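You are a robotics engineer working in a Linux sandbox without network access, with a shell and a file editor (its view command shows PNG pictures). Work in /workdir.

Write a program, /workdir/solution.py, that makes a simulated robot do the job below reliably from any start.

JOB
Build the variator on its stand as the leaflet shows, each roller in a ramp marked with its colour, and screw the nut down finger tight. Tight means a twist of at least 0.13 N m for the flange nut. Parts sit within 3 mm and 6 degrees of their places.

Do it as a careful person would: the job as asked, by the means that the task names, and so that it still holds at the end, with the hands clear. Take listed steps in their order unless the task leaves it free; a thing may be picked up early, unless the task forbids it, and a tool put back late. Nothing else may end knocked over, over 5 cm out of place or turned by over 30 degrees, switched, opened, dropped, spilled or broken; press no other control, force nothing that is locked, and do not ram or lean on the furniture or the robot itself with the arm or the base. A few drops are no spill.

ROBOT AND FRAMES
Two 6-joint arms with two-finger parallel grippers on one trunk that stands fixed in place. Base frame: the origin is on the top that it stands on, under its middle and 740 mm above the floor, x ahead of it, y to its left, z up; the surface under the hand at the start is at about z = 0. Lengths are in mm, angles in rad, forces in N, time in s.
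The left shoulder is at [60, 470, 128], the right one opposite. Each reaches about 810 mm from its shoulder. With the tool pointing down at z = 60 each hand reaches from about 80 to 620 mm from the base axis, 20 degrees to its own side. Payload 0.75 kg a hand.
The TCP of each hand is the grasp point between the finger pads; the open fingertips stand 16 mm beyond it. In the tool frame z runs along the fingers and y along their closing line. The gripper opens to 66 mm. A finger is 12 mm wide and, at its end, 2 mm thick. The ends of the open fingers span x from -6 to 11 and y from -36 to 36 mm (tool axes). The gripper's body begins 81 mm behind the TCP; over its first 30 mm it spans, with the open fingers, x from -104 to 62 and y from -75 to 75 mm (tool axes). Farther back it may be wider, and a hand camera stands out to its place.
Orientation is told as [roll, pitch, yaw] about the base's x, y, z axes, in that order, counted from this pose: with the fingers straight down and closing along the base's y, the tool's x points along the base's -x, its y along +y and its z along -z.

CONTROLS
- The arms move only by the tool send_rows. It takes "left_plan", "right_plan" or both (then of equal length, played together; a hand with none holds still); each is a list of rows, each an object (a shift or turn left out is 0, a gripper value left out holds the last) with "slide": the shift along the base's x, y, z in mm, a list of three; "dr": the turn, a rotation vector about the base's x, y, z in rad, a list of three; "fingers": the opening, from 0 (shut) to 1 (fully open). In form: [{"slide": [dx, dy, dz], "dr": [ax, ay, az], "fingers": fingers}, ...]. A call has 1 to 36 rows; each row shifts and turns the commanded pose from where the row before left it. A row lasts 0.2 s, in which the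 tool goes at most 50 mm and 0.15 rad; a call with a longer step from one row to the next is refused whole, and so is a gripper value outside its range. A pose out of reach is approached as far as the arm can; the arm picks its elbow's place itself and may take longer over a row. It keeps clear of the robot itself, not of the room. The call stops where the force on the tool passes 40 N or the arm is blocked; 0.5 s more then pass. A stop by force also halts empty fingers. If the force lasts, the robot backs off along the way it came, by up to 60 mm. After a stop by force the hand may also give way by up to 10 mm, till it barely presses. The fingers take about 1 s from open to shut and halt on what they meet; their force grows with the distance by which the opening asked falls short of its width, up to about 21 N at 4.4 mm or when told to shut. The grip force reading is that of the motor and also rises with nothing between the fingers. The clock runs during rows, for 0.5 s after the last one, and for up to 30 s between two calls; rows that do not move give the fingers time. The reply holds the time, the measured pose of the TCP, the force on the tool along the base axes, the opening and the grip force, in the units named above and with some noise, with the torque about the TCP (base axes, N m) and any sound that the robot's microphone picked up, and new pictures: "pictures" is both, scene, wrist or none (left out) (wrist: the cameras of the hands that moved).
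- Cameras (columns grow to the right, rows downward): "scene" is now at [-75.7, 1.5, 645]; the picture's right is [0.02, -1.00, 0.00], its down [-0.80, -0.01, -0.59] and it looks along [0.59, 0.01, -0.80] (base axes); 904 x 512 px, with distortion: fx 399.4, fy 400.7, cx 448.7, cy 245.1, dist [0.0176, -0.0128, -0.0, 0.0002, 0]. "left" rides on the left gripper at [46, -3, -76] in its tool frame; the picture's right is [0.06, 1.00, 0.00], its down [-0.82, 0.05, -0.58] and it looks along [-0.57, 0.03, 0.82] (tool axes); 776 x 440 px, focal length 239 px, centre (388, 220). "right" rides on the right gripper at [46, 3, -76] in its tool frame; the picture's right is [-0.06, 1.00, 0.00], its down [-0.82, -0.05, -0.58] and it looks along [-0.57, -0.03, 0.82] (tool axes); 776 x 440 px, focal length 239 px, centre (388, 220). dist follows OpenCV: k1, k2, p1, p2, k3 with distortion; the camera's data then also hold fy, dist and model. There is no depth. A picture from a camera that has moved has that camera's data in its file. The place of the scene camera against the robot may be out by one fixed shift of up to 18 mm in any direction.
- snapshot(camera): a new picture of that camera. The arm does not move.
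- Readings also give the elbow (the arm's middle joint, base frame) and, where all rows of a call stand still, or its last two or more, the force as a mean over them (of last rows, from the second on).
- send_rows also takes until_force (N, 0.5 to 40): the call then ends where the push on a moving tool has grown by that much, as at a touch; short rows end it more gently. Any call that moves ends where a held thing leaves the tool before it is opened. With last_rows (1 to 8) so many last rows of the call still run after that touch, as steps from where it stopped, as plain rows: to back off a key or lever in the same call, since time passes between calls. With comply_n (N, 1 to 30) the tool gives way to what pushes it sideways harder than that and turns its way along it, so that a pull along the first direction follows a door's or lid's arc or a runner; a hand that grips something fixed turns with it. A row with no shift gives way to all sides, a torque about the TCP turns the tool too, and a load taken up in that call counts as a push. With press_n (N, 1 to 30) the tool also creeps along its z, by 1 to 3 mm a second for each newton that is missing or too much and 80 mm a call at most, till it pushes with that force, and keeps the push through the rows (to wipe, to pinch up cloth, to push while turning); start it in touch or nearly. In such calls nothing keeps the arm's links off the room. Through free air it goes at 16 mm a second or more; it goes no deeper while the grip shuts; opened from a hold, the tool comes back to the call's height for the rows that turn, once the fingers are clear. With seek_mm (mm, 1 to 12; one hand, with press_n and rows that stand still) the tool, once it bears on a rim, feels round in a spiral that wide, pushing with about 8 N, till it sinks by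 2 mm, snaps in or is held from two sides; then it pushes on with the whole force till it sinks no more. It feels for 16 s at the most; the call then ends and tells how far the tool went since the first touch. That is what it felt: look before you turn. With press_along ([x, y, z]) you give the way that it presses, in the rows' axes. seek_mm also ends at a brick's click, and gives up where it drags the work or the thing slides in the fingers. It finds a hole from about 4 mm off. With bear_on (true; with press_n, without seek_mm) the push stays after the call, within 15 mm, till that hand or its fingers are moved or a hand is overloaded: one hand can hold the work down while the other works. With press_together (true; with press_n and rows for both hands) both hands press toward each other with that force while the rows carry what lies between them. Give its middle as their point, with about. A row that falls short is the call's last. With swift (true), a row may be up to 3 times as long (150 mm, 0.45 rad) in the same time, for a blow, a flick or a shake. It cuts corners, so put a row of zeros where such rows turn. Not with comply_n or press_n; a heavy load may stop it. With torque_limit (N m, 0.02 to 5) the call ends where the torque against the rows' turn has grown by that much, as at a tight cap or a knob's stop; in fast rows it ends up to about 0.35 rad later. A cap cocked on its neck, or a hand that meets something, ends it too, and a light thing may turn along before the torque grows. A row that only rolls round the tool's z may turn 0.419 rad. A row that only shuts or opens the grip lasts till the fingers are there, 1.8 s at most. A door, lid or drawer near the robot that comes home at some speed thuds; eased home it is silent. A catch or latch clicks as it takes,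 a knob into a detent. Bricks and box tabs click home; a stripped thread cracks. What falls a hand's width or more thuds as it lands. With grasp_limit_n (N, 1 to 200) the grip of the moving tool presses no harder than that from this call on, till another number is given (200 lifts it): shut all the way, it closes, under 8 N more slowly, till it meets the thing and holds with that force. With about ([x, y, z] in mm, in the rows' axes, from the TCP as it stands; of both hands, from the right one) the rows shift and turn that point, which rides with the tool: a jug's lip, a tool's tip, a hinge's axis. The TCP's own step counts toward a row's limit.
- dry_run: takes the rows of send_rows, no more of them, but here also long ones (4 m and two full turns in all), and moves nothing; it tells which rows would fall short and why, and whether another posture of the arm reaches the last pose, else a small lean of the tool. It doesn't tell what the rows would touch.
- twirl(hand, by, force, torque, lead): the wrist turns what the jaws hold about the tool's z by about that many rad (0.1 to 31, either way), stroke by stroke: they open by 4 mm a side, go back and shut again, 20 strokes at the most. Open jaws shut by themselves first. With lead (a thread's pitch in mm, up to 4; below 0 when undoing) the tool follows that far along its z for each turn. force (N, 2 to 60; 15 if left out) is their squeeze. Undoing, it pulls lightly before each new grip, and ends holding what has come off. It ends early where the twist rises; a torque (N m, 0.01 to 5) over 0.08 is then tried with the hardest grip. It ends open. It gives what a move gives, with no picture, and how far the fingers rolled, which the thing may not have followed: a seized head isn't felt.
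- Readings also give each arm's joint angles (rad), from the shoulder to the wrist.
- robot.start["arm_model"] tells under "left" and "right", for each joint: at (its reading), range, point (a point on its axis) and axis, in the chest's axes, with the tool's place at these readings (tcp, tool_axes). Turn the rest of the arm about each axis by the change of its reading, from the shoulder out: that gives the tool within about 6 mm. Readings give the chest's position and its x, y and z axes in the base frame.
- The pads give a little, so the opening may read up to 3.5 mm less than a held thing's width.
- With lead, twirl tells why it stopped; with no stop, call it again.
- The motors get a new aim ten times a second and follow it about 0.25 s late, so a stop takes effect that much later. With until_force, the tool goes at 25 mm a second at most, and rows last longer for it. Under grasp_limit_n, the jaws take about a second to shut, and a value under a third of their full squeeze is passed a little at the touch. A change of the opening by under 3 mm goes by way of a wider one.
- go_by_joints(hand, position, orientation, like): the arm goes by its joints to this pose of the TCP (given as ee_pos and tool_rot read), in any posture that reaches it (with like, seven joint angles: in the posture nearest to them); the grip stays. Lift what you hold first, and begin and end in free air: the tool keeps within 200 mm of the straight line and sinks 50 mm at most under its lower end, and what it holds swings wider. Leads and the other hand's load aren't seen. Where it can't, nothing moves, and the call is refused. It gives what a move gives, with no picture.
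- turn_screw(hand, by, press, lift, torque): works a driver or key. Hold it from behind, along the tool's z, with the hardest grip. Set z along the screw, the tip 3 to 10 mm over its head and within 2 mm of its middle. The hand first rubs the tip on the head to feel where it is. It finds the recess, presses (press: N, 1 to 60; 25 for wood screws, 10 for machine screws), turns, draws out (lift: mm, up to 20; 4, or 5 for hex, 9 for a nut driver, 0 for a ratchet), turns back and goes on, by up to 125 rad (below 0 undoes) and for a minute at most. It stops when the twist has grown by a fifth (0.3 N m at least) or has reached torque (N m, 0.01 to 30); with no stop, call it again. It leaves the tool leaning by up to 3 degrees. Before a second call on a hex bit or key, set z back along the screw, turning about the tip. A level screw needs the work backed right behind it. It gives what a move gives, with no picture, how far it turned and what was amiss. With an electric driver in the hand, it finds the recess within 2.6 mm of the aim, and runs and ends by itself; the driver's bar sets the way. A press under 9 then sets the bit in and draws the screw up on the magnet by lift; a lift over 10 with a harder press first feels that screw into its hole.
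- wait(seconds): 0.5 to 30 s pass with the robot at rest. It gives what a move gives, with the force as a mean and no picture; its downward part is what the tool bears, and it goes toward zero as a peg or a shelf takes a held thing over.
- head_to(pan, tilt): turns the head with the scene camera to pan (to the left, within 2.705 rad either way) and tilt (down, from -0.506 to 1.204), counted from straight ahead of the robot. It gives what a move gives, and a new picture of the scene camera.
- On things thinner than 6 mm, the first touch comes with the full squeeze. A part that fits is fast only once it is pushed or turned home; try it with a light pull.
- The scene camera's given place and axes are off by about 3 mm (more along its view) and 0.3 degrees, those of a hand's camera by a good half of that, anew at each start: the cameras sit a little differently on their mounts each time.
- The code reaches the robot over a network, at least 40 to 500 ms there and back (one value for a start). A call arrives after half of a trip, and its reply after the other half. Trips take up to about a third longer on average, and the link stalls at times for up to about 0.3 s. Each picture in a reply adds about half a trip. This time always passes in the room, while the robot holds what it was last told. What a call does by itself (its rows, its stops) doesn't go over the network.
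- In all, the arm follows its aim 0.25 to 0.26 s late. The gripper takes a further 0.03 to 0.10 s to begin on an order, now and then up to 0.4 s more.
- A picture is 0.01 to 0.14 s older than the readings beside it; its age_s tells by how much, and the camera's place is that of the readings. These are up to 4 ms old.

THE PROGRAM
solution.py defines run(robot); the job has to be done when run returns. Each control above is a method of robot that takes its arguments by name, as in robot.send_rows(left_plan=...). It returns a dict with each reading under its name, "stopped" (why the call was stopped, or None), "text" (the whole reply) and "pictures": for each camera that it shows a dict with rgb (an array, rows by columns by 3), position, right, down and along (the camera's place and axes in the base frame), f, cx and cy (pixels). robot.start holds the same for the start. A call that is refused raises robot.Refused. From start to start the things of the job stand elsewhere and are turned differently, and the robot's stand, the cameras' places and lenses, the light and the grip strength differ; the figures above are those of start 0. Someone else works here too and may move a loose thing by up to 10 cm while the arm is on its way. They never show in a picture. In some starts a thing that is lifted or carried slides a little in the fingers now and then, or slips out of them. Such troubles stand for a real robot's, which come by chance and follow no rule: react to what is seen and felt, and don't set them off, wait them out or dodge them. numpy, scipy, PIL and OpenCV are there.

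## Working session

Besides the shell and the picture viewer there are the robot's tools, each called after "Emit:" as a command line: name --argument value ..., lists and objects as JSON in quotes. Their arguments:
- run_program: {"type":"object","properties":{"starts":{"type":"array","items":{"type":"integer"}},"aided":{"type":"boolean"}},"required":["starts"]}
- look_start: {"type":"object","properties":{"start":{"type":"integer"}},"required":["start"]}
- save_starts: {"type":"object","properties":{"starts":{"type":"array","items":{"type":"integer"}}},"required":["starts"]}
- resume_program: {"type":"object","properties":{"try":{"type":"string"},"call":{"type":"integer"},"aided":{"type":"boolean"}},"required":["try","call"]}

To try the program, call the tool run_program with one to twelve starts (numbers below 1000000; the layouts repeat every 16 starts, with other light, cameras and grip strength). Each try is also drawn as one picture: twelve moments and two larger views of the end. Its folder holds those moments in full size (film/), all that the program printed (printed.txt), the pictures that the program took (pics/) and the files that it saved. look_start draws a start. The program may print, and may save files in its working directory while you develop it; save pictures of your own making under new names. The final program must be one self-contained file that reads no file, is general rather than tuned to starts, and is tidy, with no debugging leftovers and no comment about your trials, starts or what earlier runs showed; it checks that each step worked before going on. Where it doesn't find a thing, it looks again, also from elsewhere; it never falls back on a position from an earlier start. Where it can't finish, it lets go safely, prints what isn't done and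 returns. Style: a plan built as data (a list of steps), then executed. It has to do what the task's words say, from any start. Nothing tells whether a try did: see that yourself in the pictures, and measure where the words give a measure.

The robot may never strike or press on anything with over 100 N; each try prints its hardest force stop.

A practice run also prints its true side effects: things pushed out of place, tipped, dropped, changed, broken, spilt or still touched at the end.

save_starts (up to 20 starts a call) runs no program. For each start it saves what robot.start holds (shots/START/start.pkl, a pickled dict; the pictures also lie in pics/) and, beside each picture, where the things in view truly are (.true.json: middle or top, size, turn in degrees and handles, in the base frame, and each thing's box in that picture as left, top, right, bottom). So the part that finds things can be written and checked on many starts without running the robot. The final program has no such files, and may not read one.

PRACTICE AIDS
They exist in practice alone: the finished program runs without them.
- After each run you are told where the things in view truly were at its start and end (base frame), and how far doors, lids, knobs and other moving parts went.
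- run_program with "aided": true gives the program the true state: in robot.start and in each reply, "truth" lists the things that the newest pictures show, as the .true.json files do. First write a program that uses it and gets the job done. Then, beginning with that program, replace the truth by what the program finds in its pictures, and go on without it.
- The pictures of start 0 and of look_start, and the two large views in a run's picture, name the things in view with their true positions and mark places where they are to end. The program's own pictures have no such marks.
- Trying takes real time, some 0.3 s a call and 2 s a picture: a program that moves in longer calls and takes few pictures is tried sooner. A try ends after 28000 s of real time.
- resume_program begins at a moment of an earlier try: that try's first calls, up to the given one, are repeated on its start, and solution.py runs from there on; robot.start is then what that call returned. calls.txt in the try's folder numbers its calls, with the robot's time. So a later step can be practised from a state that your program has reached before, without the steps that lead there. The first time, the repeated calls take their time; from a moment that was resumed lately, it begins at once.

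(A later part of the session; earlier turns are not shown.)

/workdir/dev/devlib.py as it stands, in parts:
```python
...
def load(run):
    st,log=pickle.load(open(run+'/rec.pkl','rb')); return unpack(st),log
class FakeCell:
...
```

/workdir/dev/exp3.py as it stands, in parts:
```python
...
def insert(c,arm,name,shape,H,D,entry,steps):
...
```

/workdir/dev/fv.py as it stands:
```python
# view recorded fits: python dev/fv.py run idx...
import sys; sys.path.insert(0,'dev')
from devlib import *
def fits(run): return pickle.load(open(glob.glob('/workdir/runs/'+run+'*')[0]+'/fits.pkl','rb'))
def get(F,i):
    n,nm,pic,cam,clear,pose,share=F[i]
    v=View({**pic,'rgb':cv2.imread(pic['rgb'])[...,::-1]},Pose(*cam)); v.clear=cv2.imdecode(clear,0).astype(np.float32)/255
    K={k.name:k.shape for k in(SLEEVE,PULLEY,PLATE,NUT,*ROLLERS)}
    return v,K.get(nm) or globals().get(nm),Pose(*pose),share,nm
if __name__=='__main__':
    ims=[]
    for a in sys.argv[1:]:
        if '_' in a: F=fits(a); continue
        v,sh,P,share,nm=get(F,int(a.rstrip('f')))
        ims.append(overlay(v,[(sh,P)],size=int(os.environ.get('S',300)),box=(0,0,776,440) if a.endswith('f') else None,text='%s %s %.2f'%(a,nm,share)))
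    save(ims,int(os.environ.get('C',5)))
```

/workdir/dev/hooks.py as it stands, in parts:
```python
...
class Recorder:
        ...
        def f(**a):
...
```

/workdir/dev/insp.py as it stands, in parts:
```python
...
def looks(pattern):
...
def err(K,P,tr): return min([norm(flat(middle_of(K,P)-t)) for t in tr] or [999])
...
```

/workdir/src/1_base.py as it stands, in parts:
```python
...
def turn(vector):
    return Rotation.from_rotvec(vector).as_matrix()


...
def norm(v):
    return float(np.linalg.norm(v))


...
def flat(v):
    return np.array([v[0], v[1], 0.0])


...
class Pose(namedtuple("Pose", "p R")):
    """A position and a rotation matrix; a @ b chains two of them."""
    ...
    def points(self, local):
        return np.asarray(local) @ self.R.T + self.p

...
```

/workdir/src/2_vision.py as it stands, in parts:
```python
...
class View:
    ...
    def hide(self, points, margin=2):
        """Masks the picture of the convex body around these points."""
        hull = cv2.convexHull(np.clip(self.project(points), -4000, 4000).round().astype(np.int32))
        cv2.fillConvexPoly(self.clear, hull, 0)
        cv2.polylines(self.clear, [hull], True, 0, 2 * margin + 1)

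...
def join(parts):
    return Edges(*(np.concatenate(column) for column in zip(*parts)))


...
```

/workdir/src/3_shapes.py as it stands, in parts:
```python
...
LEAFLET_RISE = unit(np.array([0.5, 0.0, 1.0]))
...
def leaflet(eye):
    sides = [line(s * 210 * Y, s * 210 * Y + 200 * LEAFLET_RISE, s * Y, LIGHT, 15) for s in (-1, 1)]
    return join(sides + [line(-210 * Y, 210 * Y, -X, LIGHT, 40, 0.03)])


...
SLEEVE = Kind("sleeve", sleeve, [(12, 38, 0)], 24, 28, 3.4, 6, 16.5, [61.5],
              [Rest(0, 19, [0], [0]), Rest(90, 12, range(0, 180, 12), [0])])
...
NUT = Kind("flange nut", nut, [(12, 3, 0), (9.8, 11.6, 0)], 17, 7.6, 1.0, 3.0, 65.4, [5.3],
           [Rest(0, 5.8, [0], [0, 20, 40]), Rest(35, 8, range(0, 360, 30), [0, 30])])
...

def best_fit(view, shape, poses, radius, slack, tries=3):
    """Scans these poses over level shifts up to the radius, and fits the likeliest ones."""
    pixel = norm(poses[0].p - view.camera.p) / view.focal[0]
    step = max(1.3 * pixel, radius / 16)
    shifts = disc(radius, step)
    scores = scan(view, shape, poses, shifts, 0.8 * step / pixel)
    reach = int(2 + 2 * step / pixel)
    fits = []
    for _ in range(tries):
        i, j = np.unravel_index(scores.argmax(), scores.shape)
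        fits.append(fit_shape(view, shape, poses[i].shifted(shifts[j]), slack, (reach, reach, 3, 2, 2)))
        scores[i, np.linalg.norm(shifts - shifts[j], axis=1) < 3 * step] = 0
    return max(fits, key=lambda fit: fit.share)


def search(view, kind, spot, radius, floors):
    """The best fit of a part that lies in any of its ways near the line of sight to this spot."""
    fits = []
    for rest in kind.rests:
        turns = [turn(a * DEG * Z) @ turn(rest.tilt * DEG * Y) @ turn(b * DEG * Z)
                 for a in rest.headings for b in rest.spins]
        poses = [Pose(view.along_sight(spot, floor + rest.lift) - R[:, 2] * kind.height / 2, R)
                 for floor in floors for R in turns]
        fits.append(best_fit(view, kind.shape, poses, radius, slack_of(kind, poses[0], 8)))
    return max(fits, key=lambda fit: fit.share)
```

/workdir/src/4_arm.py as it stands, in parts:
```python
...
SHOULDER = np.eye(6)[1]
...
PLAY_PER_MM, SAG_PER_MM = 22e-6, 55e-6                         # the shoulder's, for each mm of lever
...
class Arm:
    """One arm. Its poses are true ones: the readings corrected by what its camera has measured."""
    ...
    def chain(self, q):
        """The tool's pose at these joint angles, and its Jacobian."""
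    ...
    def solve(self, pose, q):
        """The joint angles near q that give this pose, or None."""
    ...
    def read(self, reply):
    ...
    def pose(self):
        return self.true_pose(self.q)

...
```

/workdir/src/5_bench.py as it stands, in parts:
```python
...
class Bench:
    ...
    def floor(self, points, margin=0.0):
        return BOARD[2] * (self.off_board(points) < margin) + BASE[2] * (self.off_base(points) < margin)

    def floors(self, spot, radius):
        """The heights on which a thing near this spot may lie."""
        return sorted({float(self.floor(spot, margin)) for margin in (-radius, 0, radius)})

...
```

```bash
cd /workdir; cat > dev/insp2.py <<'E'
from insp import *
res={}; t0=time.time(); n=0
def search2(view, kind, spot, radius, floors):
    return max((search(view,kind,spot+s,radius,floors) for s in [np.zeros(3)]),key=lambda f:f.share)
src=open('src/3_shapes.py').read(); f=src[src.index('def best_fit'):src.index('def search')].replace('radius / 16','radius / 28'); exec(f,globals()); exec(src[src.index('def search'):],globals())
for d,i,b,v,K,spot,P,share,tr in looks(['019_*','022_*']):
    if K not in(SLEEVE,NUT) and share>.5: continue
    v.hide(b.leaflet.points([s * 215 * Y + t * LEAFLET_RISE for s in (-1, 1) for t in (0, 300)]))
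    t=time.time(); f=search(v,K,spot,50,b.floors(spot,K.radius+30)); t=time.time()-t
    e=err(K,f.pose,tr); off=round(min([norm(flat(spot-t)) for t in tr] or [999]))
    if e>8 or off>15 or f.share<.75: print(d,i,K.name,'old %.2f new %.2f n%d err %.0f off %d t%.1f'%(share,f.share,f.count,e,off,t),f.pose.p, b.floor(f.pose.p))
E
cd /workdir; python dev/insp2.py
```

```text
019_start0 7 sleeve old 0.24 new 0.54 n120 err 15 off 2 t0.8 [169.97  -3.84  21.34] 0.0
019_start0 8 sleeve old 0.27 new 0.55 n118 err 6 off 2 t0.8 [166.3    4.62  11.59] 0.0
019_start0 9 sleeve old 0.30 new 0.47 n62 err 6 off 2 t0.9 [166.72  -0.97  11.82] 0.0
019_start0 10 sleeve old 0.22 new 0.53 n118 err 6 off 2 t0.9 [164.83   3.56   9.13] 0.0
019_start21 28 pulley old 0.14 new 0.14 n384 err 40 off 80 t2.9 [267.33 147.51  -1.11] 10.0
019_start25 12 sleeve old 0.34 new 0.55 n82 err 2 off 39 t0.8 [445.49 131.09  -0.68] 10.0
019_start25 93 ramp plate old 0.17 new 0.16 n162 err 194 off 205 t1.1 [ 250.37 -342.52    9.68] 10.0
019_start3 97 flange nut old 0.97 new 0.96 n71 err 1 off 19 t0.8 [ 464.98 -156.55    3.72] 0.0
019_start7 39 pulley old 0.09 new 0.10 n397 err 446 off 430 t2.9 [ 420.09 -345.84   -1.07] 10.0
019_start7 45 pulley old 0.18 new 0.89 n355 err 1 off 44 t2.8 [131.2   -7.23   0.07] 0.0
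022_start36 6 sleeve old 0.73 new 0.73 n82 err 2 off 0 t0.7 [ 437.58 -123.8     9.96] 10.0
022_start38 12 sleeve old 0.44 new 0.52 n82 err 8 off 38 t0.7 [436.35  68.57  -0.69] 10.0
022_start38 13 sleeve old 0.44 new 0.78 n82 err 3 off 37 t0.7 [435.72  73.41  11.6 ] 10.0
022_start38 14 sleeve old 0.37 new 0.54 n81 err 279 off 276 t0.7 [ 427.09 -203.18   -0.86] 10.0
022_start38 15 sleeve old 0.33 new 0.73 n82 err 4 off 48 t0.7 [435.44  73.18  11.06] 10.0
022_start38 16 sleeve old 0.57 new 0.56 n81 err 279 off 276 t0.7 [ 427.41 -202.71   -0.64] 10.0
022_start38 19 sleeve old 0.45 new 0.40 n118 err 273 off 279 t0.7 [ 427.4  -200.23   12.29] 10.0
022_start38 20 sleeve old 0.41 new 0.77 n82 err 4 off 37 t0.8 [435.72  73.18  11.46] 10.0
022_start38 21 sleeve old 0.36 new 0.41 n81 err 279 off 281 t0.7 [ 426.25 -202.64   -0.6 ] 10.0
022_start38 22 sleeve old 0.56 new 0.47 n62 err 21 off 49 t0.7 [427.31  61.04  12.45] 10.0
022_start38 24 sleeve old 0.36 new 0.41 n82 err 280 off 282 t0.7 [ 426.32 -203.64   -0.69] 10.0
022_start38 25 sleeve old 0.38 new 0.56 n81 err 6 off 46 t0.7 [436.59  71.18  -0.56] 10.0
022_start38 26 sleeve old 0.46 new 0.47 n81 err 279 off 279 t0.7 [ 426.29 -203.06   -0.94] 10.0
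022_start38 27 sleeve old 0.37 new 0.67 n82 err 4 off 48 t0.7 [435.47  72.78  11.08] 10.0
022_start38 28 sleeve old 0.37 new 0.51 n81 err 277 off 265 t0.7 [ 426.5  -201.31   -0.65] 10.0
022_start40 6 sleeve old 0.36 new 0.33 n118 err 109 off 86 t0.7 [207.4  145.63  22.  ] 10.0
```

```bash
cd /workdir; cat dev/rd.py | head -30; python dev/rd.py 022_start32 345 353 right nut | cut -c1-230; python dev/rd.py 022_start32 373 381 right nut | cut -c1-230; awk '$1>=584' runs/022_start32/out.txt | grep -v "pulley\|roll -> False q [-0-9.]* lag [-0-9.]* twist 0.0" | cut -c1-150
```

```text
import pickle,sys,glob,numpy as np
np.set_printoptions(precision=1,suppress=True,linewidth=200)
run,a,b=sys.argv[1],int(sys.argv[2]),int(sys.argv[3]); side=sys.argv[4] if len(sys.argv)>4 else 'right'; what=sys.argv[5] if len(sys.argv)>5 else None
st,log=pickle.load(open(f'runs/{run}/rec.pkl','rb'))
for i in range(a-1,b):
    n,ar,r=log[i]
    if 't' not in r or side+'_ee_pos' not in r: print(i+1,n); continue
    rows=ar.get(side+'_plan',[])
    tr=[(t['name'],t['centre'],t.get('yaw'),t.get('tilt')) for t in r.get('truth',[]) if what and any(w in t['name'] for w in what.split(','))]
    extra=[l for l in r['text'].split('\n') if not l.startswith(('t:','left_','right_','chest','head','left joints','right joints'))]
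    print(i+1,n[:4],len(rows),r['t'],np.array(r[side+'_ee_pos']),'F',np.array(r[side+'_wrist_force']),'Tz',r[side+'_wrist_torque'][2],'w',r[side+'_width'],'g',r[side+'_grasp_force'],tr or '',str(extra)[:150] if extra and 'pic' not in extra[0] else '')
345 send 1 585.9 [296.8 -59.6  99.3] F [ 6.  10.6  1.4] Tz -0.03 w 30.1 g 0.1 [('flange nut', [296.0, -58.0, 85.0], 55.0, 0)] 
346 send 14 589.3 [299.7 -60.8 102.8] F [4.5 4.6 2.9] Tz -0.02 w 30.1 g 0.1 [('flange nut', [296.0, -58.0, 85.0], 55.0, 0)] 
347 send 3 590.7 [299.8 -62.1 101.7] F [-2.1 -3.5  1.4] Tz -0.01 w 30.1 g 0.1 [('flange nut', [296.0, -58.0, 85.0], 55.0, 0)] 
348 send 3 591.9 [297.5 -59.2 100.6] F [1.1 1.8 3.2] Tz 0.03 w 30.1 g 0.0 [('flange nut', [296.0, -58.0, 85.0], 55.0, 0)] 
349 send 3 593.1 [297.  -59.9 102.6] F [ 5.9 10.4 -1.9] Tz 0.03 w 30.1 g 0.0 [('flange nut', [296.0, -58.0, 85.0], 55.0, 0)] 
350 send 1 594.1 [296.6 -60.2 102.7] F [6.  8.7 0.8] Tz 0.02 w 16.3 g 21.9 [('flange nut', [296.0, -58.0, 85.0], 61.0, 0)] 
351 send 15 598.1 [297.4 -62.4 107.3] F [-4.5 -6.3 -3. ] Tz 0.01 w 0.0 g 17.3 [('flange nut', [295.0, -60.0, 84.0], -49.0, 0)] ['stopped in row 15 (right hand): the held thing left the tool; the commanded pose is now the measured 
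352 send 2 599.1 [297.9 -62.9 107.3] F [1.2 1.3 0.7] Tz 0.02 w 0.0 g 16.5 [('flange nut', [295.0, -60.0, 84.0], -49.0, 0)] 
353 send 2 600.1 [297.1 -62.8 107.4] F [-4.8 -7.2 -4.1] Tz 0.02 w 0.0 g 16.0 [('flange nut', [295.0, -60.0, 84.0], -49.0, 0)] 
373 send 1 637.6 [296.  -63.6  99.8] F [-4.6 -9.7 -4.8] Tz 0.0 w 30.2 g 0.0 [('flange nut', [295.0, -60.0, 83.0], -3.0, 0)] 
374 send 14 641.0 [294.6 -61.8  99.5] F [-5.5 -8.9 -4.1] Tz 0.01 w 30.2 g 0.0 [('flange nut', [295.0, -60.0, 83.0], -3.0, 0)] 
375 send 3 642.4 [296.6 -61.9 100.8] F [ 7.6 13.3 -0.7] Tz 0.01 w 30.2 g 0.0 [('flange nut', [295.0, -60.0, 83.0], -3.0, 0)] 
376 send 1 643.4 [296.5 -61.7 101.3] F [ 7.8 15.4  0.2] Tz -0.04 w 16.3 g 21.6 [('flange nut', [295.0, -60.0, 83.0], 2.0, 0)] 
377 send 29 649.8 [295.5 -62.7 100.6] F [-2.9 -4.  -4.7] Tz 0.04 w 16.3 g 21.7 [('flange nut', [295.0, -60.0, 83.0], -111.0, 0)] 
378 send 29 656.2 [293.9 -63.2 102.2] F [-7.3 -9.6 -9.7] Tz 0.1 w 16.3 g 22.2 [('flange nut', [295.0, -61.0, 83.0], 135.0, 0)] 
379 send 20 658.9 [294.9 -63.7 105.7] F [-4.1 -5.4 -2.4] Tz 0.0 w 0.2 g 16.7 [('flange nut', [295.0, -62.0, 82.0], 100.0, 0)] ['stopped in row 11 (right hand): the held thing left the tool; the commanded pose is now the measured o
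380 send 2 659.9 [294.8 -63.8 105.8] F [-2.7 -4.3 -1.3] Tz 0.03 w 0.2 g 15.8 [('flange nut', [295.0, -62.0, 82.0], 100.0, 0)] 
381 send 2 660.9 [294.8 -63.8 105.8] F [0.9 1.3 1.8] Tz 0.04 w 0.2 g 16.7 [('flange nut', [295.0, -62.0, 82.0], 100.0, 0)] 
 585 345    set_fingers ->  30 w 30.1
 589 346      #137 nut fit[292.5 -64.   78.4]<t0 y63> sh0.80 n71 d [0.5 0.5 3.5]
 593 349      settle ->  [ 0.3 -0.4 -1.5]
 594 350      set_fingers ->  0 w 16.3
 594 350    grip_nut -> 3.52 w 16.3 [([296.0, -58.0, 85.0], 61.0, 0)]
 598 351      STOPPED stopped in row 15 (right hand): the held thing left the tool; the commanded pose is now the measured one
 598 351    roll -> True q -0.65 lag 0.000 twist 0.02 z 106.1
 608 361    set_fingers ->  30 w 30.0
 609 362      #139 nut fit[291.1 -66.   77. ]<t0 y72> sh0.89 n71 d [0.1 0.1 1.9]
 616 367      settle ->  [ 0.4 -0.5  0.6]
 618 368      set_fingers ->  0 w 16.1
 618 368    grip_nut -> 1.91 w 16.1 [([295.0, -60.0, 84.0], -49.0, 0)]
 637 373    set_fingers ->  30 w 30.2
 641 374      #141 nut fit[291.4 -65.2  77.1]<t0 y64> sh0.87 n70 d [0.5 0.6 1.9]
 642 375      settle ->  [-0.4  0.4 -1. ]
 643 376      set_fingers ->  0 w 16.3
 643 376    grip_nut -> 1.95 w 16.3 [([295.0, -60.0, 83.0], 2.0, 0)]
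 658 379      STOPPED stopped in row 11 (right hand): the held thing left the tool; the commanded pose is now the measured one
 658 379    roll -> True q 2.02 lag 0.000 twist 0.01 z 104.7
 668 389    set_fingers ->  30 w 30.1
 671 390      #143 nut fit[290.5 -67.6  74.7]<t0 y39> sh0.90 n71 d [-0.   0.2 -0.2]
 681 397      settle ->  [0.8 1.5 0.4]
 682 398      set_fingers ->  0 w 16.4
 682 398    grip_nut -> -0.25 w 16.4 [([295.0, -62.0, 82.0], 100.0, 0)]
 691 400      STOPPED stopped in row 9 (right hand): the torque grew by the amount asked; the commanded pose is now the measured one
 691 400    roll -> True q 0.32 lag 0.000 twist 0.04 z 95.3
 692 401    roll -> False q 0.32 lag 0.028 twist 0.27 z 95.3
 693 402    roll -> False q 0.34 lag 0.032 twist 0.32 z 95.4
 694 403    roll -> False q 0.37 lag 0.034 twist 0.30 z 95.4
 695 404    roll -> False q 0.40 lag 0.031 twist 0.40 z 95.4
 697 406    set_fingers ->  30 w 29.8
 699 407  nut_is_tight
 701 408    #145 nut fit[290.8 -67.4  74.8]<t0 y70> sh0.99 n72 d [ 0.2  0.7 -0. ]
 701 408  nut_is_tight -> True 
 701 408  clear_hands
 705 409  hands_are_clear
 705 409  hands_are_clear -> True 
The variator is built; the nut took 0.35 N m.
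cpu 22 mem 197
```

```bash
cd /workdir; cat > dev/lag.py <<'E'
import sys; sys.path.insert(0,'dev')
from devlib import *
np.set_printoptions(precision=0)
def lags(run):
    st,log=pickle.load(open(f'runs/{run}/rec.pkl','rb')); A=Arm(FakeCell(st),'right'); P=A.chain(A.order)[0]; o=A.order
    for i,(n,ar,r) in enumerate(log):
        if 'right_ee_pos' not in r: continue
        A.read(r)
        for row in ar.get('right_plan',[]):
            P=Pose(P.p+row.get('slide',np.zeros(3)),turn(row.get('dr',np.zeros(3)))@P.R)
        if r.get('stopped') and 'right_plan' in ar: P=A.chain(A.q)[0]
        o=A.solve(P,A.q); yield i+1,ar,r,A,o,P
if __name__=='__main__':
    for i,ar,r,A,o,P in lags(sys.argv[1]):
        if int(sys.argv[2])<=i<=int(sys.argv[3]):
            print(i,len(ar.get('right_plan',[])),'T' if 'torque_limit' in ar else ' ','w%2.0f'%r['right_width'],'lag',(o-A.q)*1e3,'order %.1f %.1f %.1f'%tuple(P.p),'at',r['right_ee_pos'],'F',np.array(r['right_wrist_force']))
E
python dev/lag.py 022_start32 338 351;  python dev/lag.py 022_start32 368 379
```

```text
338 3   w30 lag [-12. -31. -10.   5.  -4.  -7.] order 300.7 -58.7 119.7 at [294.6, -59.9, 102.0] F [ 8. 14. -0.]
339 3   w30 lag [-11.   7. -28.   3.   8. -10.] order 303.2 -58.0 105.8 at [296.4, -60.7, 101.0] F [ -7. -10.  -1.]
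340 1   w16 lag [-11.   7. -28.   3.   8. -10.] order 303.2 -58.0 105.8 at [296.3, -60.7, 101.1] F [-6. -8.  0.]
341 15 T w16 lag [ -9.   3. -23.  -0.   2.   8.] order 303.2 -58.0 105.8 at [296.5, -60.7, 100.7] F [-7. -9.  0.]
342 15 T w16 lag [ -7.  -7. -10.  -5. -13.   5.] order 303.2 -58.0 105.8 at [296.7, -60.5, 99.8] F [ 2.  5. 10.]
343 11 T w16 lag [ -8.  -2. -19.  -3.  -2.   2.] order 303.2 -58.0 105.8 at [296.5, -60.6, 99.4] F [-6. -5.  0.]
344 1   w16 lag [-12. -19.  -9.  12. -11. -16.] order 301.8 -58.0 110.9 at [296.5, -60.6, 99.4] F [4. 8. 5.]
345 1   w30 lag [-12. -17. -11.  11.  -2. -16.] order 301.8 -58.0 110.9 at [296.8, -59.6, 99.3] F [ 6. 11.  1.]
346 14   w30 lag [ -1. -13.  -6.   1.  -8. -16.] order 301.8 -58.0 110.9 at [299.7, -60.8, 102.8] F [4. 5. 3.]
347 3   w30 lag [  0.   7. -18.   1.   3.  -9.] order 301.5 -58.3 103.8 at [299.8, -62.1, 101.7] F [-2. -4.  1.]
348 3   w30 lag [ -3.   5. -18.   6.   2. -11.] order 300.0 -55.5 103.5 at [297.5, -59.2, 100.6] F [1. 2. 3.]
349 3   w30 lag [ -9. -28. -19.   8.   9. -14.] order 301.1 -58.0 121.5 at [297.0, -59.9, 102.6] F [ 6. 10. -2.]
350 1   w16 lag [ -9. -27. -19.   7.   7. -13.] order 301.1 -58.0 121.5 at [296.6, -60.2, 102.7] F [6. 9. 1.]
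351 15 T w 0 lag [-0. -0.  0.  0. -0. -0.] order 297.4 -62.4 107.3 at [297.4, -62.4, 107.3] F [-4. -6. -3.]
368 1   w16 lag [  9. -13.  30. -21. -45.  19.] order 296.3 -60.6 96.5 at [296.1, -61.9, 99.2] F [ -6. -10.   0.]
369 29 T w16 lag [  3.   2.   4.  -6. -15.  13.] order 296.3 -60.6 96.5 at [295.7, -62.6, 98.5] F [-3. -8.  3.]
370 29 T w16 lag [-12. -14.  28.  26. -44.  -7.] order 296.3 -60.6 96.5 at [294.9, -61.6, 98.1] F [ -6. -13.  -1.]
371 22 T w16 lag [  2. -29.  53.  -6. -71.  12.] order 296.3 -60.6 96.5 at [295.7, -61.1, 98.1] F [ -6. -12.   0.]
372 1   w16 lag [  6. -36.  45. -17. -54.  13.] order 295.9 -61.9 102.0 at [295.6, -61.1, 98.1] F [-4. -8. -7.]
373 1   w30 lag [  5. -36.  50.  -7. -70.   9.] order 295.9 -61.9 102.0 at [296.0, -63.6, 99.8] F [ -5. -10.  -5.]
374 14   w30 lag [  9. -26.  34. -27. -46.   3.] order 295.9 -61.9 102.0 at [294.6, -61.8, 99.5] F [-6. -9. -4.]
375 3   w30 lag [  8. -53.  53. -23. -61.  16.] order 296.7 -63.3 110.4 at [296.6, -61.9, 100.8] F [ 8. 13. -1.]
376 1   w16 lag [ 10. -51.  51. -29. -57.  18.] order 296.7 -63.3 110.4 at [296.5, -61.7, 101.3] F [ 8. 15.  0.]
377 29 T w16 lag [ -3. -18.  -4.   1.   7.   1.] order 296.7 -63.3 110.4 at [295.5, -62.7, 100.6] F [-3. -4. -5.]
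378 29 T w16 lag [-15. -36.  30.  23. -44. -11.] order 296.7 -63.3 110.4 at [293.9, -63.2, 102.2] F [ -7. -10. -10.]
379 20 T w 0 lag [ 0.  0.  0.  0.  0. -0.] order 294.9 -63.7 105.7 at [294.9, -63.7, 105.7] F [-4. -5. -2.]
```

```bash
cd /workdir; python dev/lag.py 022_start32 351 367 | cut -c1-130; python dev/lag.py 022_start32 379 381| cut -c1-130; python dev/lag.py 022_start32 388 406| cut -c1-130; python - <<'E'
import pickle
st,log=pickle.load(open('/workdir/runs/022_start32/rec.pkl','rb'))
print(log[350][2]['text'])
E
```

```text
351 15 T w 0 lag [-0. -0.  0.  0. -0. -0.] order 297.4 -62.4 107.3 at [297.4, -62.4, 107.3] F [-4. -6. -3.]
352 2   w 0 lag [ 0.  1. -1.  3.  1. -1.] order 297.4 -62.4 107.3 at [297.9, -62.9, 107.3] F [1. 1. 1.]
353 2   w 0 lag [-0.  1. -2. -0. -0.  6.] order 297.4 -62.4 107.3 at [297.1, -62.8, 107.4] F [-5. -7. -4.]
354 2   w 0 lag [ 1.  1. -1.  3.  3.  3.] order 297.4 -62.4 107.3 at [298.4, -62.6, 107.4] F [1. 1. 0.]
355 2   w 0 lag [0. 0. 0. 3. 2. 3.] order 297.4 -62.4 107.3 at [298.3, -62.5, 107.4] F [-4. -6. -2.]
356 2   w 0 lag [ 0. -0.  1.  4.  0.  9.] order 297.4 -62.4 107.3 at [298.3, -62.6, 107.5] F [-3. -3. -1.]
357 2   w 0 lag [0. 0. 1. 4. 0. 5.] order 297.4 -62.4 107.3 at [298.3, -62.5, 107.6] F [-3. -6. -3.]
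358 2   w 0 lag [ 0.  1. -0.  7.  2.  1.] order 297.4 -62.4 107.3 at [298.9, -62.9, 107.6] F [-0.  0.  0.]
359 2   w 0 lag [-0. -0.  2.  8. -2. -3.] order 297.4 -62.4 107.3 at [298.8, -63.1, 107.8] F [-4. -9. -2.]
360 1   w 0 lag [ -1. -24.  -1.   3.   0.  -0.] order 299.0 -62.8 120.0 at [298.9, -63.3, 108.4] F [ 6.  9. -2.]
361 1   w30 lag [ -1. -20.  -1.   7.   3.   0.] order 299.0 -62.8 120.0 at [299.9, -63.2, 110.4] F [ 5.  7. -2.]
362 6   w30 lag [  9. -20.  33. -23. -45.   2.] order 299.0 -62.8 120.0 at [298.2, -63.2, 120.4] F [ -8. -11.  -4.]
363 6   w30 lag [  9. -47.  53. -18. -58.   7.] order 295.2 -61.9 118.7 at [296.5, -60.7, 112.1] F [ 8. 12.  3.]
364 4   w30 lag [  9. -50.  53. -21. -60.  16.] order 294.9 -62.8 115.4 at [295.5, -61.6, 107.6] F [ 8. 11.  2.]
365 3   w30 lag [ 10. -51.  51. -23. -56.  19.] order 294.8 -63.8 112.3 at [295.9, -62.7, 103.4] F [ 9. 13.  2.]
366 3   w30 lag [ 12. -49.  45. -26. -51.  23.] order 294.6 -63.8 109.8 at [295.5, -63.4, 99.7] F [ 8. 14.  0.]
367 3   w30 lag [  9. -13.  31. -22. -47.  19.] order 296.3 -60.6 96.5 at [295.6, -61.7, 99.2] F [-3. -8. -0.]
379 20 T w 0 lag [ 0.  0.  0.  0.  0. -0.] order 294.9 -63.7 105.7 at [294.9, -63.7, 105.7] F [-4. -5. -2.]
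380 2   w 0 lag [-1. -0.  1.  2. -2. 10.] order 294.9 -63.7 105.7 at [294.8, -63.8, 105.8] F [-3. -4. -1.]
381 2   w 0 lag [-0. -1.  2.  1. -3.  6.] order 294.9 -63.7 105.7 at [294.8, -63.8, 105.8] F [1. 1. 2.]
388 1   w 0 lag [ -0. -25.  -0.   3.  -0.  -3.] order 296.0 -63.3 118.3 at [296.1, -64.0, 106.5] F [ 4.  4. -4.]
389 1   w30 lag [ -0. -21.  -2.   2.   3.  -0.] order 296.0 -63.3 118.3 at [296.2, -63.7, 108.0] F [ 8. 14.  1.]
390 12   w30 lag [ -8. -23.  39.  23. -41. -26.] order 296.0 -63.3 118.3 at [297.6, -62.3, 119.0] F [3. 3. 3.]
391 6   w30 lag [-12. -10.  42.  20. -53.  -4.] order 295.7 -65.0 99.0 at [294.4, -63.7, 106.6] F [2. 3. 5.]
392 3   w30 lag [-11. -48.  50.  22. -51. -14.] order 296.3 -65.5 113.2 at [296.7, -63.2, 105.1] F [ 8. 14.  1.]
393 3   w30 lag [-12. -50.  53.  28. -57. -20.] order 295.4 -66.1 110.1 at [296.0, -64.4, 101.9] F [ 8. 13.  1.]
394 3   w30 lag [-12. -51.  53.  24. -57. -16.] order 294.6 -66.6 107.0 at [294.5, -64.3, 98.6] F [ 7. 14.  0.]
395 3   w30 lag [-13. -48.  48.  21. -53. -14.] order 295.6 -66.7 106.2 at [294.4, -64.4, 97.4] F [ 7. 14.  0.]
396 3   w30 lag [-12. -10.  31.  22. -51. -16.] order 297.7 -64.2 92.8 at [295.6, -65.0, 97.3] F [-6. -8. -0.]
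397 3   w30 lag [ -8. -10.  31.  24. -51. -12.] order 294.8 -63.4 92.9 at [294.6, -65.5, 97.0] F [ -7. -13.  -2.]
398 1   w16 lag [ -9. -11.  32.  20. -46. -13.] order 294.8 -63.4 92.9 at [294.0, -63.9, 96.9] F [ -5. -10.   0.]
399 29 T w16 lag [  5. -15.  38.  -8. -46.  17.] order 294.8 -63.4 92.9 at [295.9, -62.8, 96.9] F [ 7.  9. 10.]
400 29 T w16 lag [ 0.  0. -0. -0.  0.  0.] order 296.8 -62.9 96.5 at [296.8, -62.9, 96.5] F [-4. -5. -4.]
401 2   w16 lag [-0.  0. -0. -0.  0. 28.] order 296.8 -62.9 96.5 at [296.7, -62.9, 96.5] F [-4. -6. -4.]
402 2   w16 lag [-2.  0. -1.  4.  0. 32.] order 296.8 -62.9 96.5 at [296.7, -63.0, 96.5] F [-1. -1. -2.]
403 2   w17 lag [-1.  0.  0.  3. -1. 34.] order 296.8 -62.9 96.5 at [296.7, -63.1, 96.5] F [ -7. -12.  -6.]
404 2   w17 lag [-2.  1. -1.  4. -1. 31.] order 296.8 -62.9 96.5 at [296.5, -63.2, 96.5] F [ -6. -10.  -5.]
405 1   w17 lag [ -0. -26.   0.   0.  -0.   6.] order 296.8 -62.6 108.7 at [296.5, -63.2, 96.5] F [ 9. 14. -1.]
406 1   w30 lag [ -0. -20.  -2.   0.   1.   5.] order 296.8 -62.6 108.7 at [296.4, -63.2, 98.6] F [ 7. 12. -0.]
t: 598.1
left_ee_pos: [345.8, 479.0, 202.8]
left_tool_rot: [-0.055, -0.012, 0.07]
left_wrist_force: [-0.2, -0.1, -0.3]
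left_wrist_torque: [0.02, 0.0, 0.0]
left_width: 49.0
left_grasp_force: 0.2
left_joint angles: [-0.07, -0.244, 0.0, 1.92, 0.056, 1.456, -0.007]
left_elbow: [44.2, 470.8, 434.0]
right_ee_pos: [297.4, -62.4, 107.3]
right_tool_rot: [0.045, 0.007, 1.677]
right_wrist_force: [-4.5, -6.3, -3.0]
right_wrist_torque: [0.28, -0.18, 0.01]
right_width: 0.0
right_grasp_force: 17.3
right_joint angles: [1.03, 0.454, 0.0, 1.333, 0.031, 1.386, -0.654]
right_elbow: [155.5, -311.4, 372.2]
right joints allow a turn about the tool's z of: [3.665, -2.269]
chest position: [0.0, 0.0, 127.9]
chest axes: [[1.0, 0.0, 0.0], [0.0, 1.0, 0.0], [0.0, 0.0, 1.0]]
head pan, tilt: [0.0, 0.948]
stopped in row 15 (right hand): the held thing left the tool; the commanded pose is now the measured one
```

```bash
cd /workdir; cat > dev/stopoff.py <<'E'
from lag import *
for d in sorted(glob.glob('runs/019_*')+glob.glob('runs/022_*')):
  for side in('right','left'):
    st,log=pickle.load(open(d+'/rec.pkl','rb')); A=Arm(FakeCell(st),side); P=A.chain(A.order)[0]; segs=[[]]; info=[None]
    for i,(n,ar,r) in enumerate(log):
        if 'right_ee_pos' not in r: continue
        A.read(r)
        if side+'_plan' not in ar: continue
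        for row in ar[side+'_plan']: P=Pose(P.p+row.get('slide',np.zeros(3)),turn(row.get('dr',np.zeros(3)))@P.R)
        if r.get('stopped') or 'out of reach' in r['text']:
            old=A.solve(P,A.q); P=A.chain(A.q)[0]; segs.append([]); info.append((i+1,A.q.copy(),P,(r['stopped'] or 'reach')[-75:-45]))
        else: segs[-1].append((P,A.q.copy()))
    if len(segs)<2 or len(segs[0])<10: continue
    def lag(P,q,x=np.zeros(6)):
        o=A.solve(Pose(P.p+x[:3],P.R@turn(x[3:])),q); return (o if o is not None else q)-q+SAG_PER_MM*norm(flat(A.chain(q)[0].p-A.shoulder))*SHOULDER
    base=np.median([lag(*s) for s in segs[0]],0)
    for S,(i,q,P0,why) in zip(segs[1:],info[1:]):
        if len(S)<12: continue
        w=1/np.array([5,20,12,5,6,6e0])*1e3
        x=least_squares(lambda x:np.concatenate([(lag(*s,x)-base)*w for s in S[:60]]),np.zeros(6),x_scale=[1,1,1,.003,.003,.003],loss='soft_l1').x
        dq=A.solve(Pose(P0.p+x[:3],P0.R@turn(x[3:])),q)-q
        print(d[5:],side,i,len(S),why,'lever %.0f'%norm(flat(P0.p-A.shoulder)),'dq',dq*1e3,'base',base*1e3)
E
python dev/stopoff.py
```

```text
019_start25 right 255 146 ): the held thing left the too lever 321 dq [-0. -8. -6.  2.  1. -1.] base [ -1.  10. -11.   0.   2.   0.]
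019_start25 right 407 13 torque grew by the amount aske lever 477 dq [ -1. -17. -14.   3.   3. -22.] base [ -1.  10. -11.   0.   2.   0.]
022_start32 right 351 27 ): the held thing left the too lever 472 dq [ -3.  -7. -14.   1.  -4.  -4.] base [ -2.  25. -11.   1.  -1.  -0.]
022_start32 right 379 20 ): the held thing left the too lever 469 dq [ -2.  -7. -17.   1.   0.  -6.] base [ -2.  25. -11.   1.  -1.  -0.]
022_start33 right 319 16 torque grew by the amount aske lever 480 dq [ -6. -11.   1.   1.  -8. -10.] base [-3. 22.  2.  2. -8. -3.]
022_start33 right 336 17 ): the held thing left the too lever 477 dq [ -6. -13.  -3.   4. -10.  -5.] base [-3. 22.  2.  2. -8. -3.]
022_start33 right 354 16 ): the held thing left the too lever 486 dq [ -4. -11.  -5.   3.  -6. -12.] base [-3. 22.  2.  2. -8. -3.]
022_start33 right 371 18 torque grew by the amount aske lever 487 dq [ -6. -11.  -3.   5.  -7. -21.] base [-3. 22.  2.  2. -8. -3.]
022_start33 right 390 13 torque grew by the amount aske lever 484 dq [ -4. -11.  -7.   4.  -5. -24.] base [-3. 22.  2.  2. -8. -3.]
022_start40 right 344 16 torque grew by the amount aske lever 474 dq [ -3.  -5.  -7.   5.  -3. -14.] base [-2. 17. -7.  3. -4. -2.]
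022_start40 right 361 18 torque grew by the amount aske lever 473 dq [ -3.  -8.  -9.   3.  -3. -14.] base [-2. 17. -7.  3. -4. -2.]
022_start40 right 380 17 ): the held thing left the too lever 475 dq [ -3.  -9.  -9.   5.  -6. -12.] base [-2. 17. -7.  3. -4. -2.]
022_start40 right 398 13 torque grew by the amount aske lever 474 dq [ -2. -10. -11.   2.  -4. -26.] base [-2. 17. -7.  3. -4. -2.]
```

```bash
cd /workdir; cat > dev/moved.py <<'E'
import pickle,glob,sys,re,numpy as np
for d in sorted(glob.glob('runs/'+sys.argv[1]+'*')):
    st,log=pickle.load(open(d+'/rec.pkl','rb')); steps={}
    for l in open(d+'/out.txt'):
        m=re.match(r'\s*\d+\s+(\d+)  ([a-z_]+ ?[a-z]*)',l)
        if m and '->' not in l and not m.group(2).startswith(('is_','nut_is')): steps[int(m.group(1))]=m.group(2)
    last=None; acc={}
    for i,(n,a,r) in enumerate(log):
        for t in r.get('truth') or []:
            if t['name']=='variator stand':
                p=np.array(t['centre'][:2]+[t['yaw']])
                if last is not None and np.any(p!=last):
                    k=max([s for s in steps if s<=i],default=0); k=(k,steps[k]); acc[k]=acc.get(k,0)+p-last
                last=p
    print(d[5:],' '.join('%s%s'%(k[1].replace('mount ','').replace('lay_roller ',''),v.astype(int).tolist()) for k,v in acc.items() if abs(v).max()>1))
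E
python dev/moved.py 022; for s in 33 40; do grep -c grip_nut runs/022_start$s/out.txt; tail -2 runs/022_start$s/out.txt; done; awk '$1>=45 && $1<=125' runs/022_start36/out.txt | cut -c1-150
```

```text
022_start32 tighten_nut[0, -2, -1]
022_start33 tighten_nut[1, 8, -1]
022_start34 
022_start36 tighten_nut[-2, -4, -1]
022_start38 
022_start40 tighten_nut[-1, -2, -1]
022_start42 tighten_nut[2, 3, 0]
022_start44 tighten_nut[1, 2, 0]
12
The variator is built; the nut took 0.26 N m.
cpu 23 mem 199
11
The variator is built; the nut took 0.23 N m.
cpu 27 mem 199
  49  22      settle ->  [ 0.1 -0.5 -0.1]
  49  22    lower [303.3 -63.3  26.6]<t0 y10> -3.00
  58  29      #13 sleeve fit[ 4.3 -0.1 39.2]<t2 y45> sh0.95 n57 d [0.7 0.  0.7]
  58  29      feel_in [303.3 -63.3  26.6]<t0 y10> 30.73
  65  34      #14 sleeve fit[ 4.6 -0.1 38.9]<t2 y45> sh0.75 n57 d [ 0.3  0.  -0.2]
  65  34      feel_in [303.3 -63.3  26.6]<t0 y10> 14.65
  75  40    lower ->  gap -0.2 [([295.0, -59.0, 45.0], -94.0, 1)]
  77  42    set_fingers ->  36 w 35.8
  79  43  is_mounted sleeve
  81  44    #15 sleeve fit[302.5 -64.   26.7]<t0 y0> sh0.65 n82 d [-0.8 -0.7  0.2]
  81  44    #16 sleeved_stand fit[303.4 -62.7  10.4]<t0 y0> sh0.89 n119 d [0.1 0.6 0.3]
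  81  44  is_mounted -> True 
  81  44  mount pulley
  81  44    inspect pulley [173.2 -77.7  14.8]
  83  45      #17 pulley fit[174.1 -76.8   0.8]<t4 y23> sh0.88 n397 d [  0.9   0.9 -14. ]
  83  45    inspect -> (right [174.1 -76.8   0.8]<t4 y23>) 
  83  45    pick right pulley [174.1 -76.8   0.8]<t4 y23> [172.4 -74.3  36.8]<t4 y83>
  87  47      #18 pulley fit[173.8 -76.8   0.9]<t3 y23> sh0.84 n319 d [-0.2  0.   0.1]
  89  48      settle ->  [-0.2  0.5  0.9]
  89  49      #19 pulley fit[174.1 -76.9   0.9]<t3 y23> sh0.79 n300 d [ 0.2 -0.2  0.1]
  90  50      set_fingers ->  0 w 31.3
  92  51      #20 pulley fit[ 2.7 -0.  34. ]<t0 y60> sh0.74 n267 d [-0.3 -0.1 -1. ]
  92  51      #21 pulley fit[ 2.7 -0.  34. ]<t0 y60> sh0.74 n267 d [-0. -0. -0.]
  95  52    #22 sleeved_stand fit[303.4 -62.7  10.4]<t0 y0> sh0.00 n0 d [0. 0. 0.]
  95  52    line_up  54
  95  52      #23 pulley fit[ 2.7 -0.  34. ]<t0 y60> sh0.78 n269 d [-0. -0.  0.]
  95  52      #24 pulley fit[ 2.7 -0.1 34. ]<t0 y60> sh0.79 n269 d [ 0. -0.  0.]
  95  52      #25 sleeved_stand fit[303.4 -62.7  10.4]<t0 y0> sh0.00 n0 d [0. 0. 0.]
 101  56      settle ->  [ 0.4 -0.   0.3]
 101  56    lower [303.4 -62.7  34.6]<t0 y32> -3.00
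 110  63      #26 pulley fit[ 4.1  0.1 33.9]<t3 y60> sh0.78 n267 d [ 1.4  0.1 -0.1]
 110  63      #27 pulley fit[ 4.2  0.1 33.9]<t4 y60> sh0.78 n267 d [ 0.  0. -0.]
 110  63      feel_in [303.4 -62.7  34.6]<t0 y32> 28.48
```

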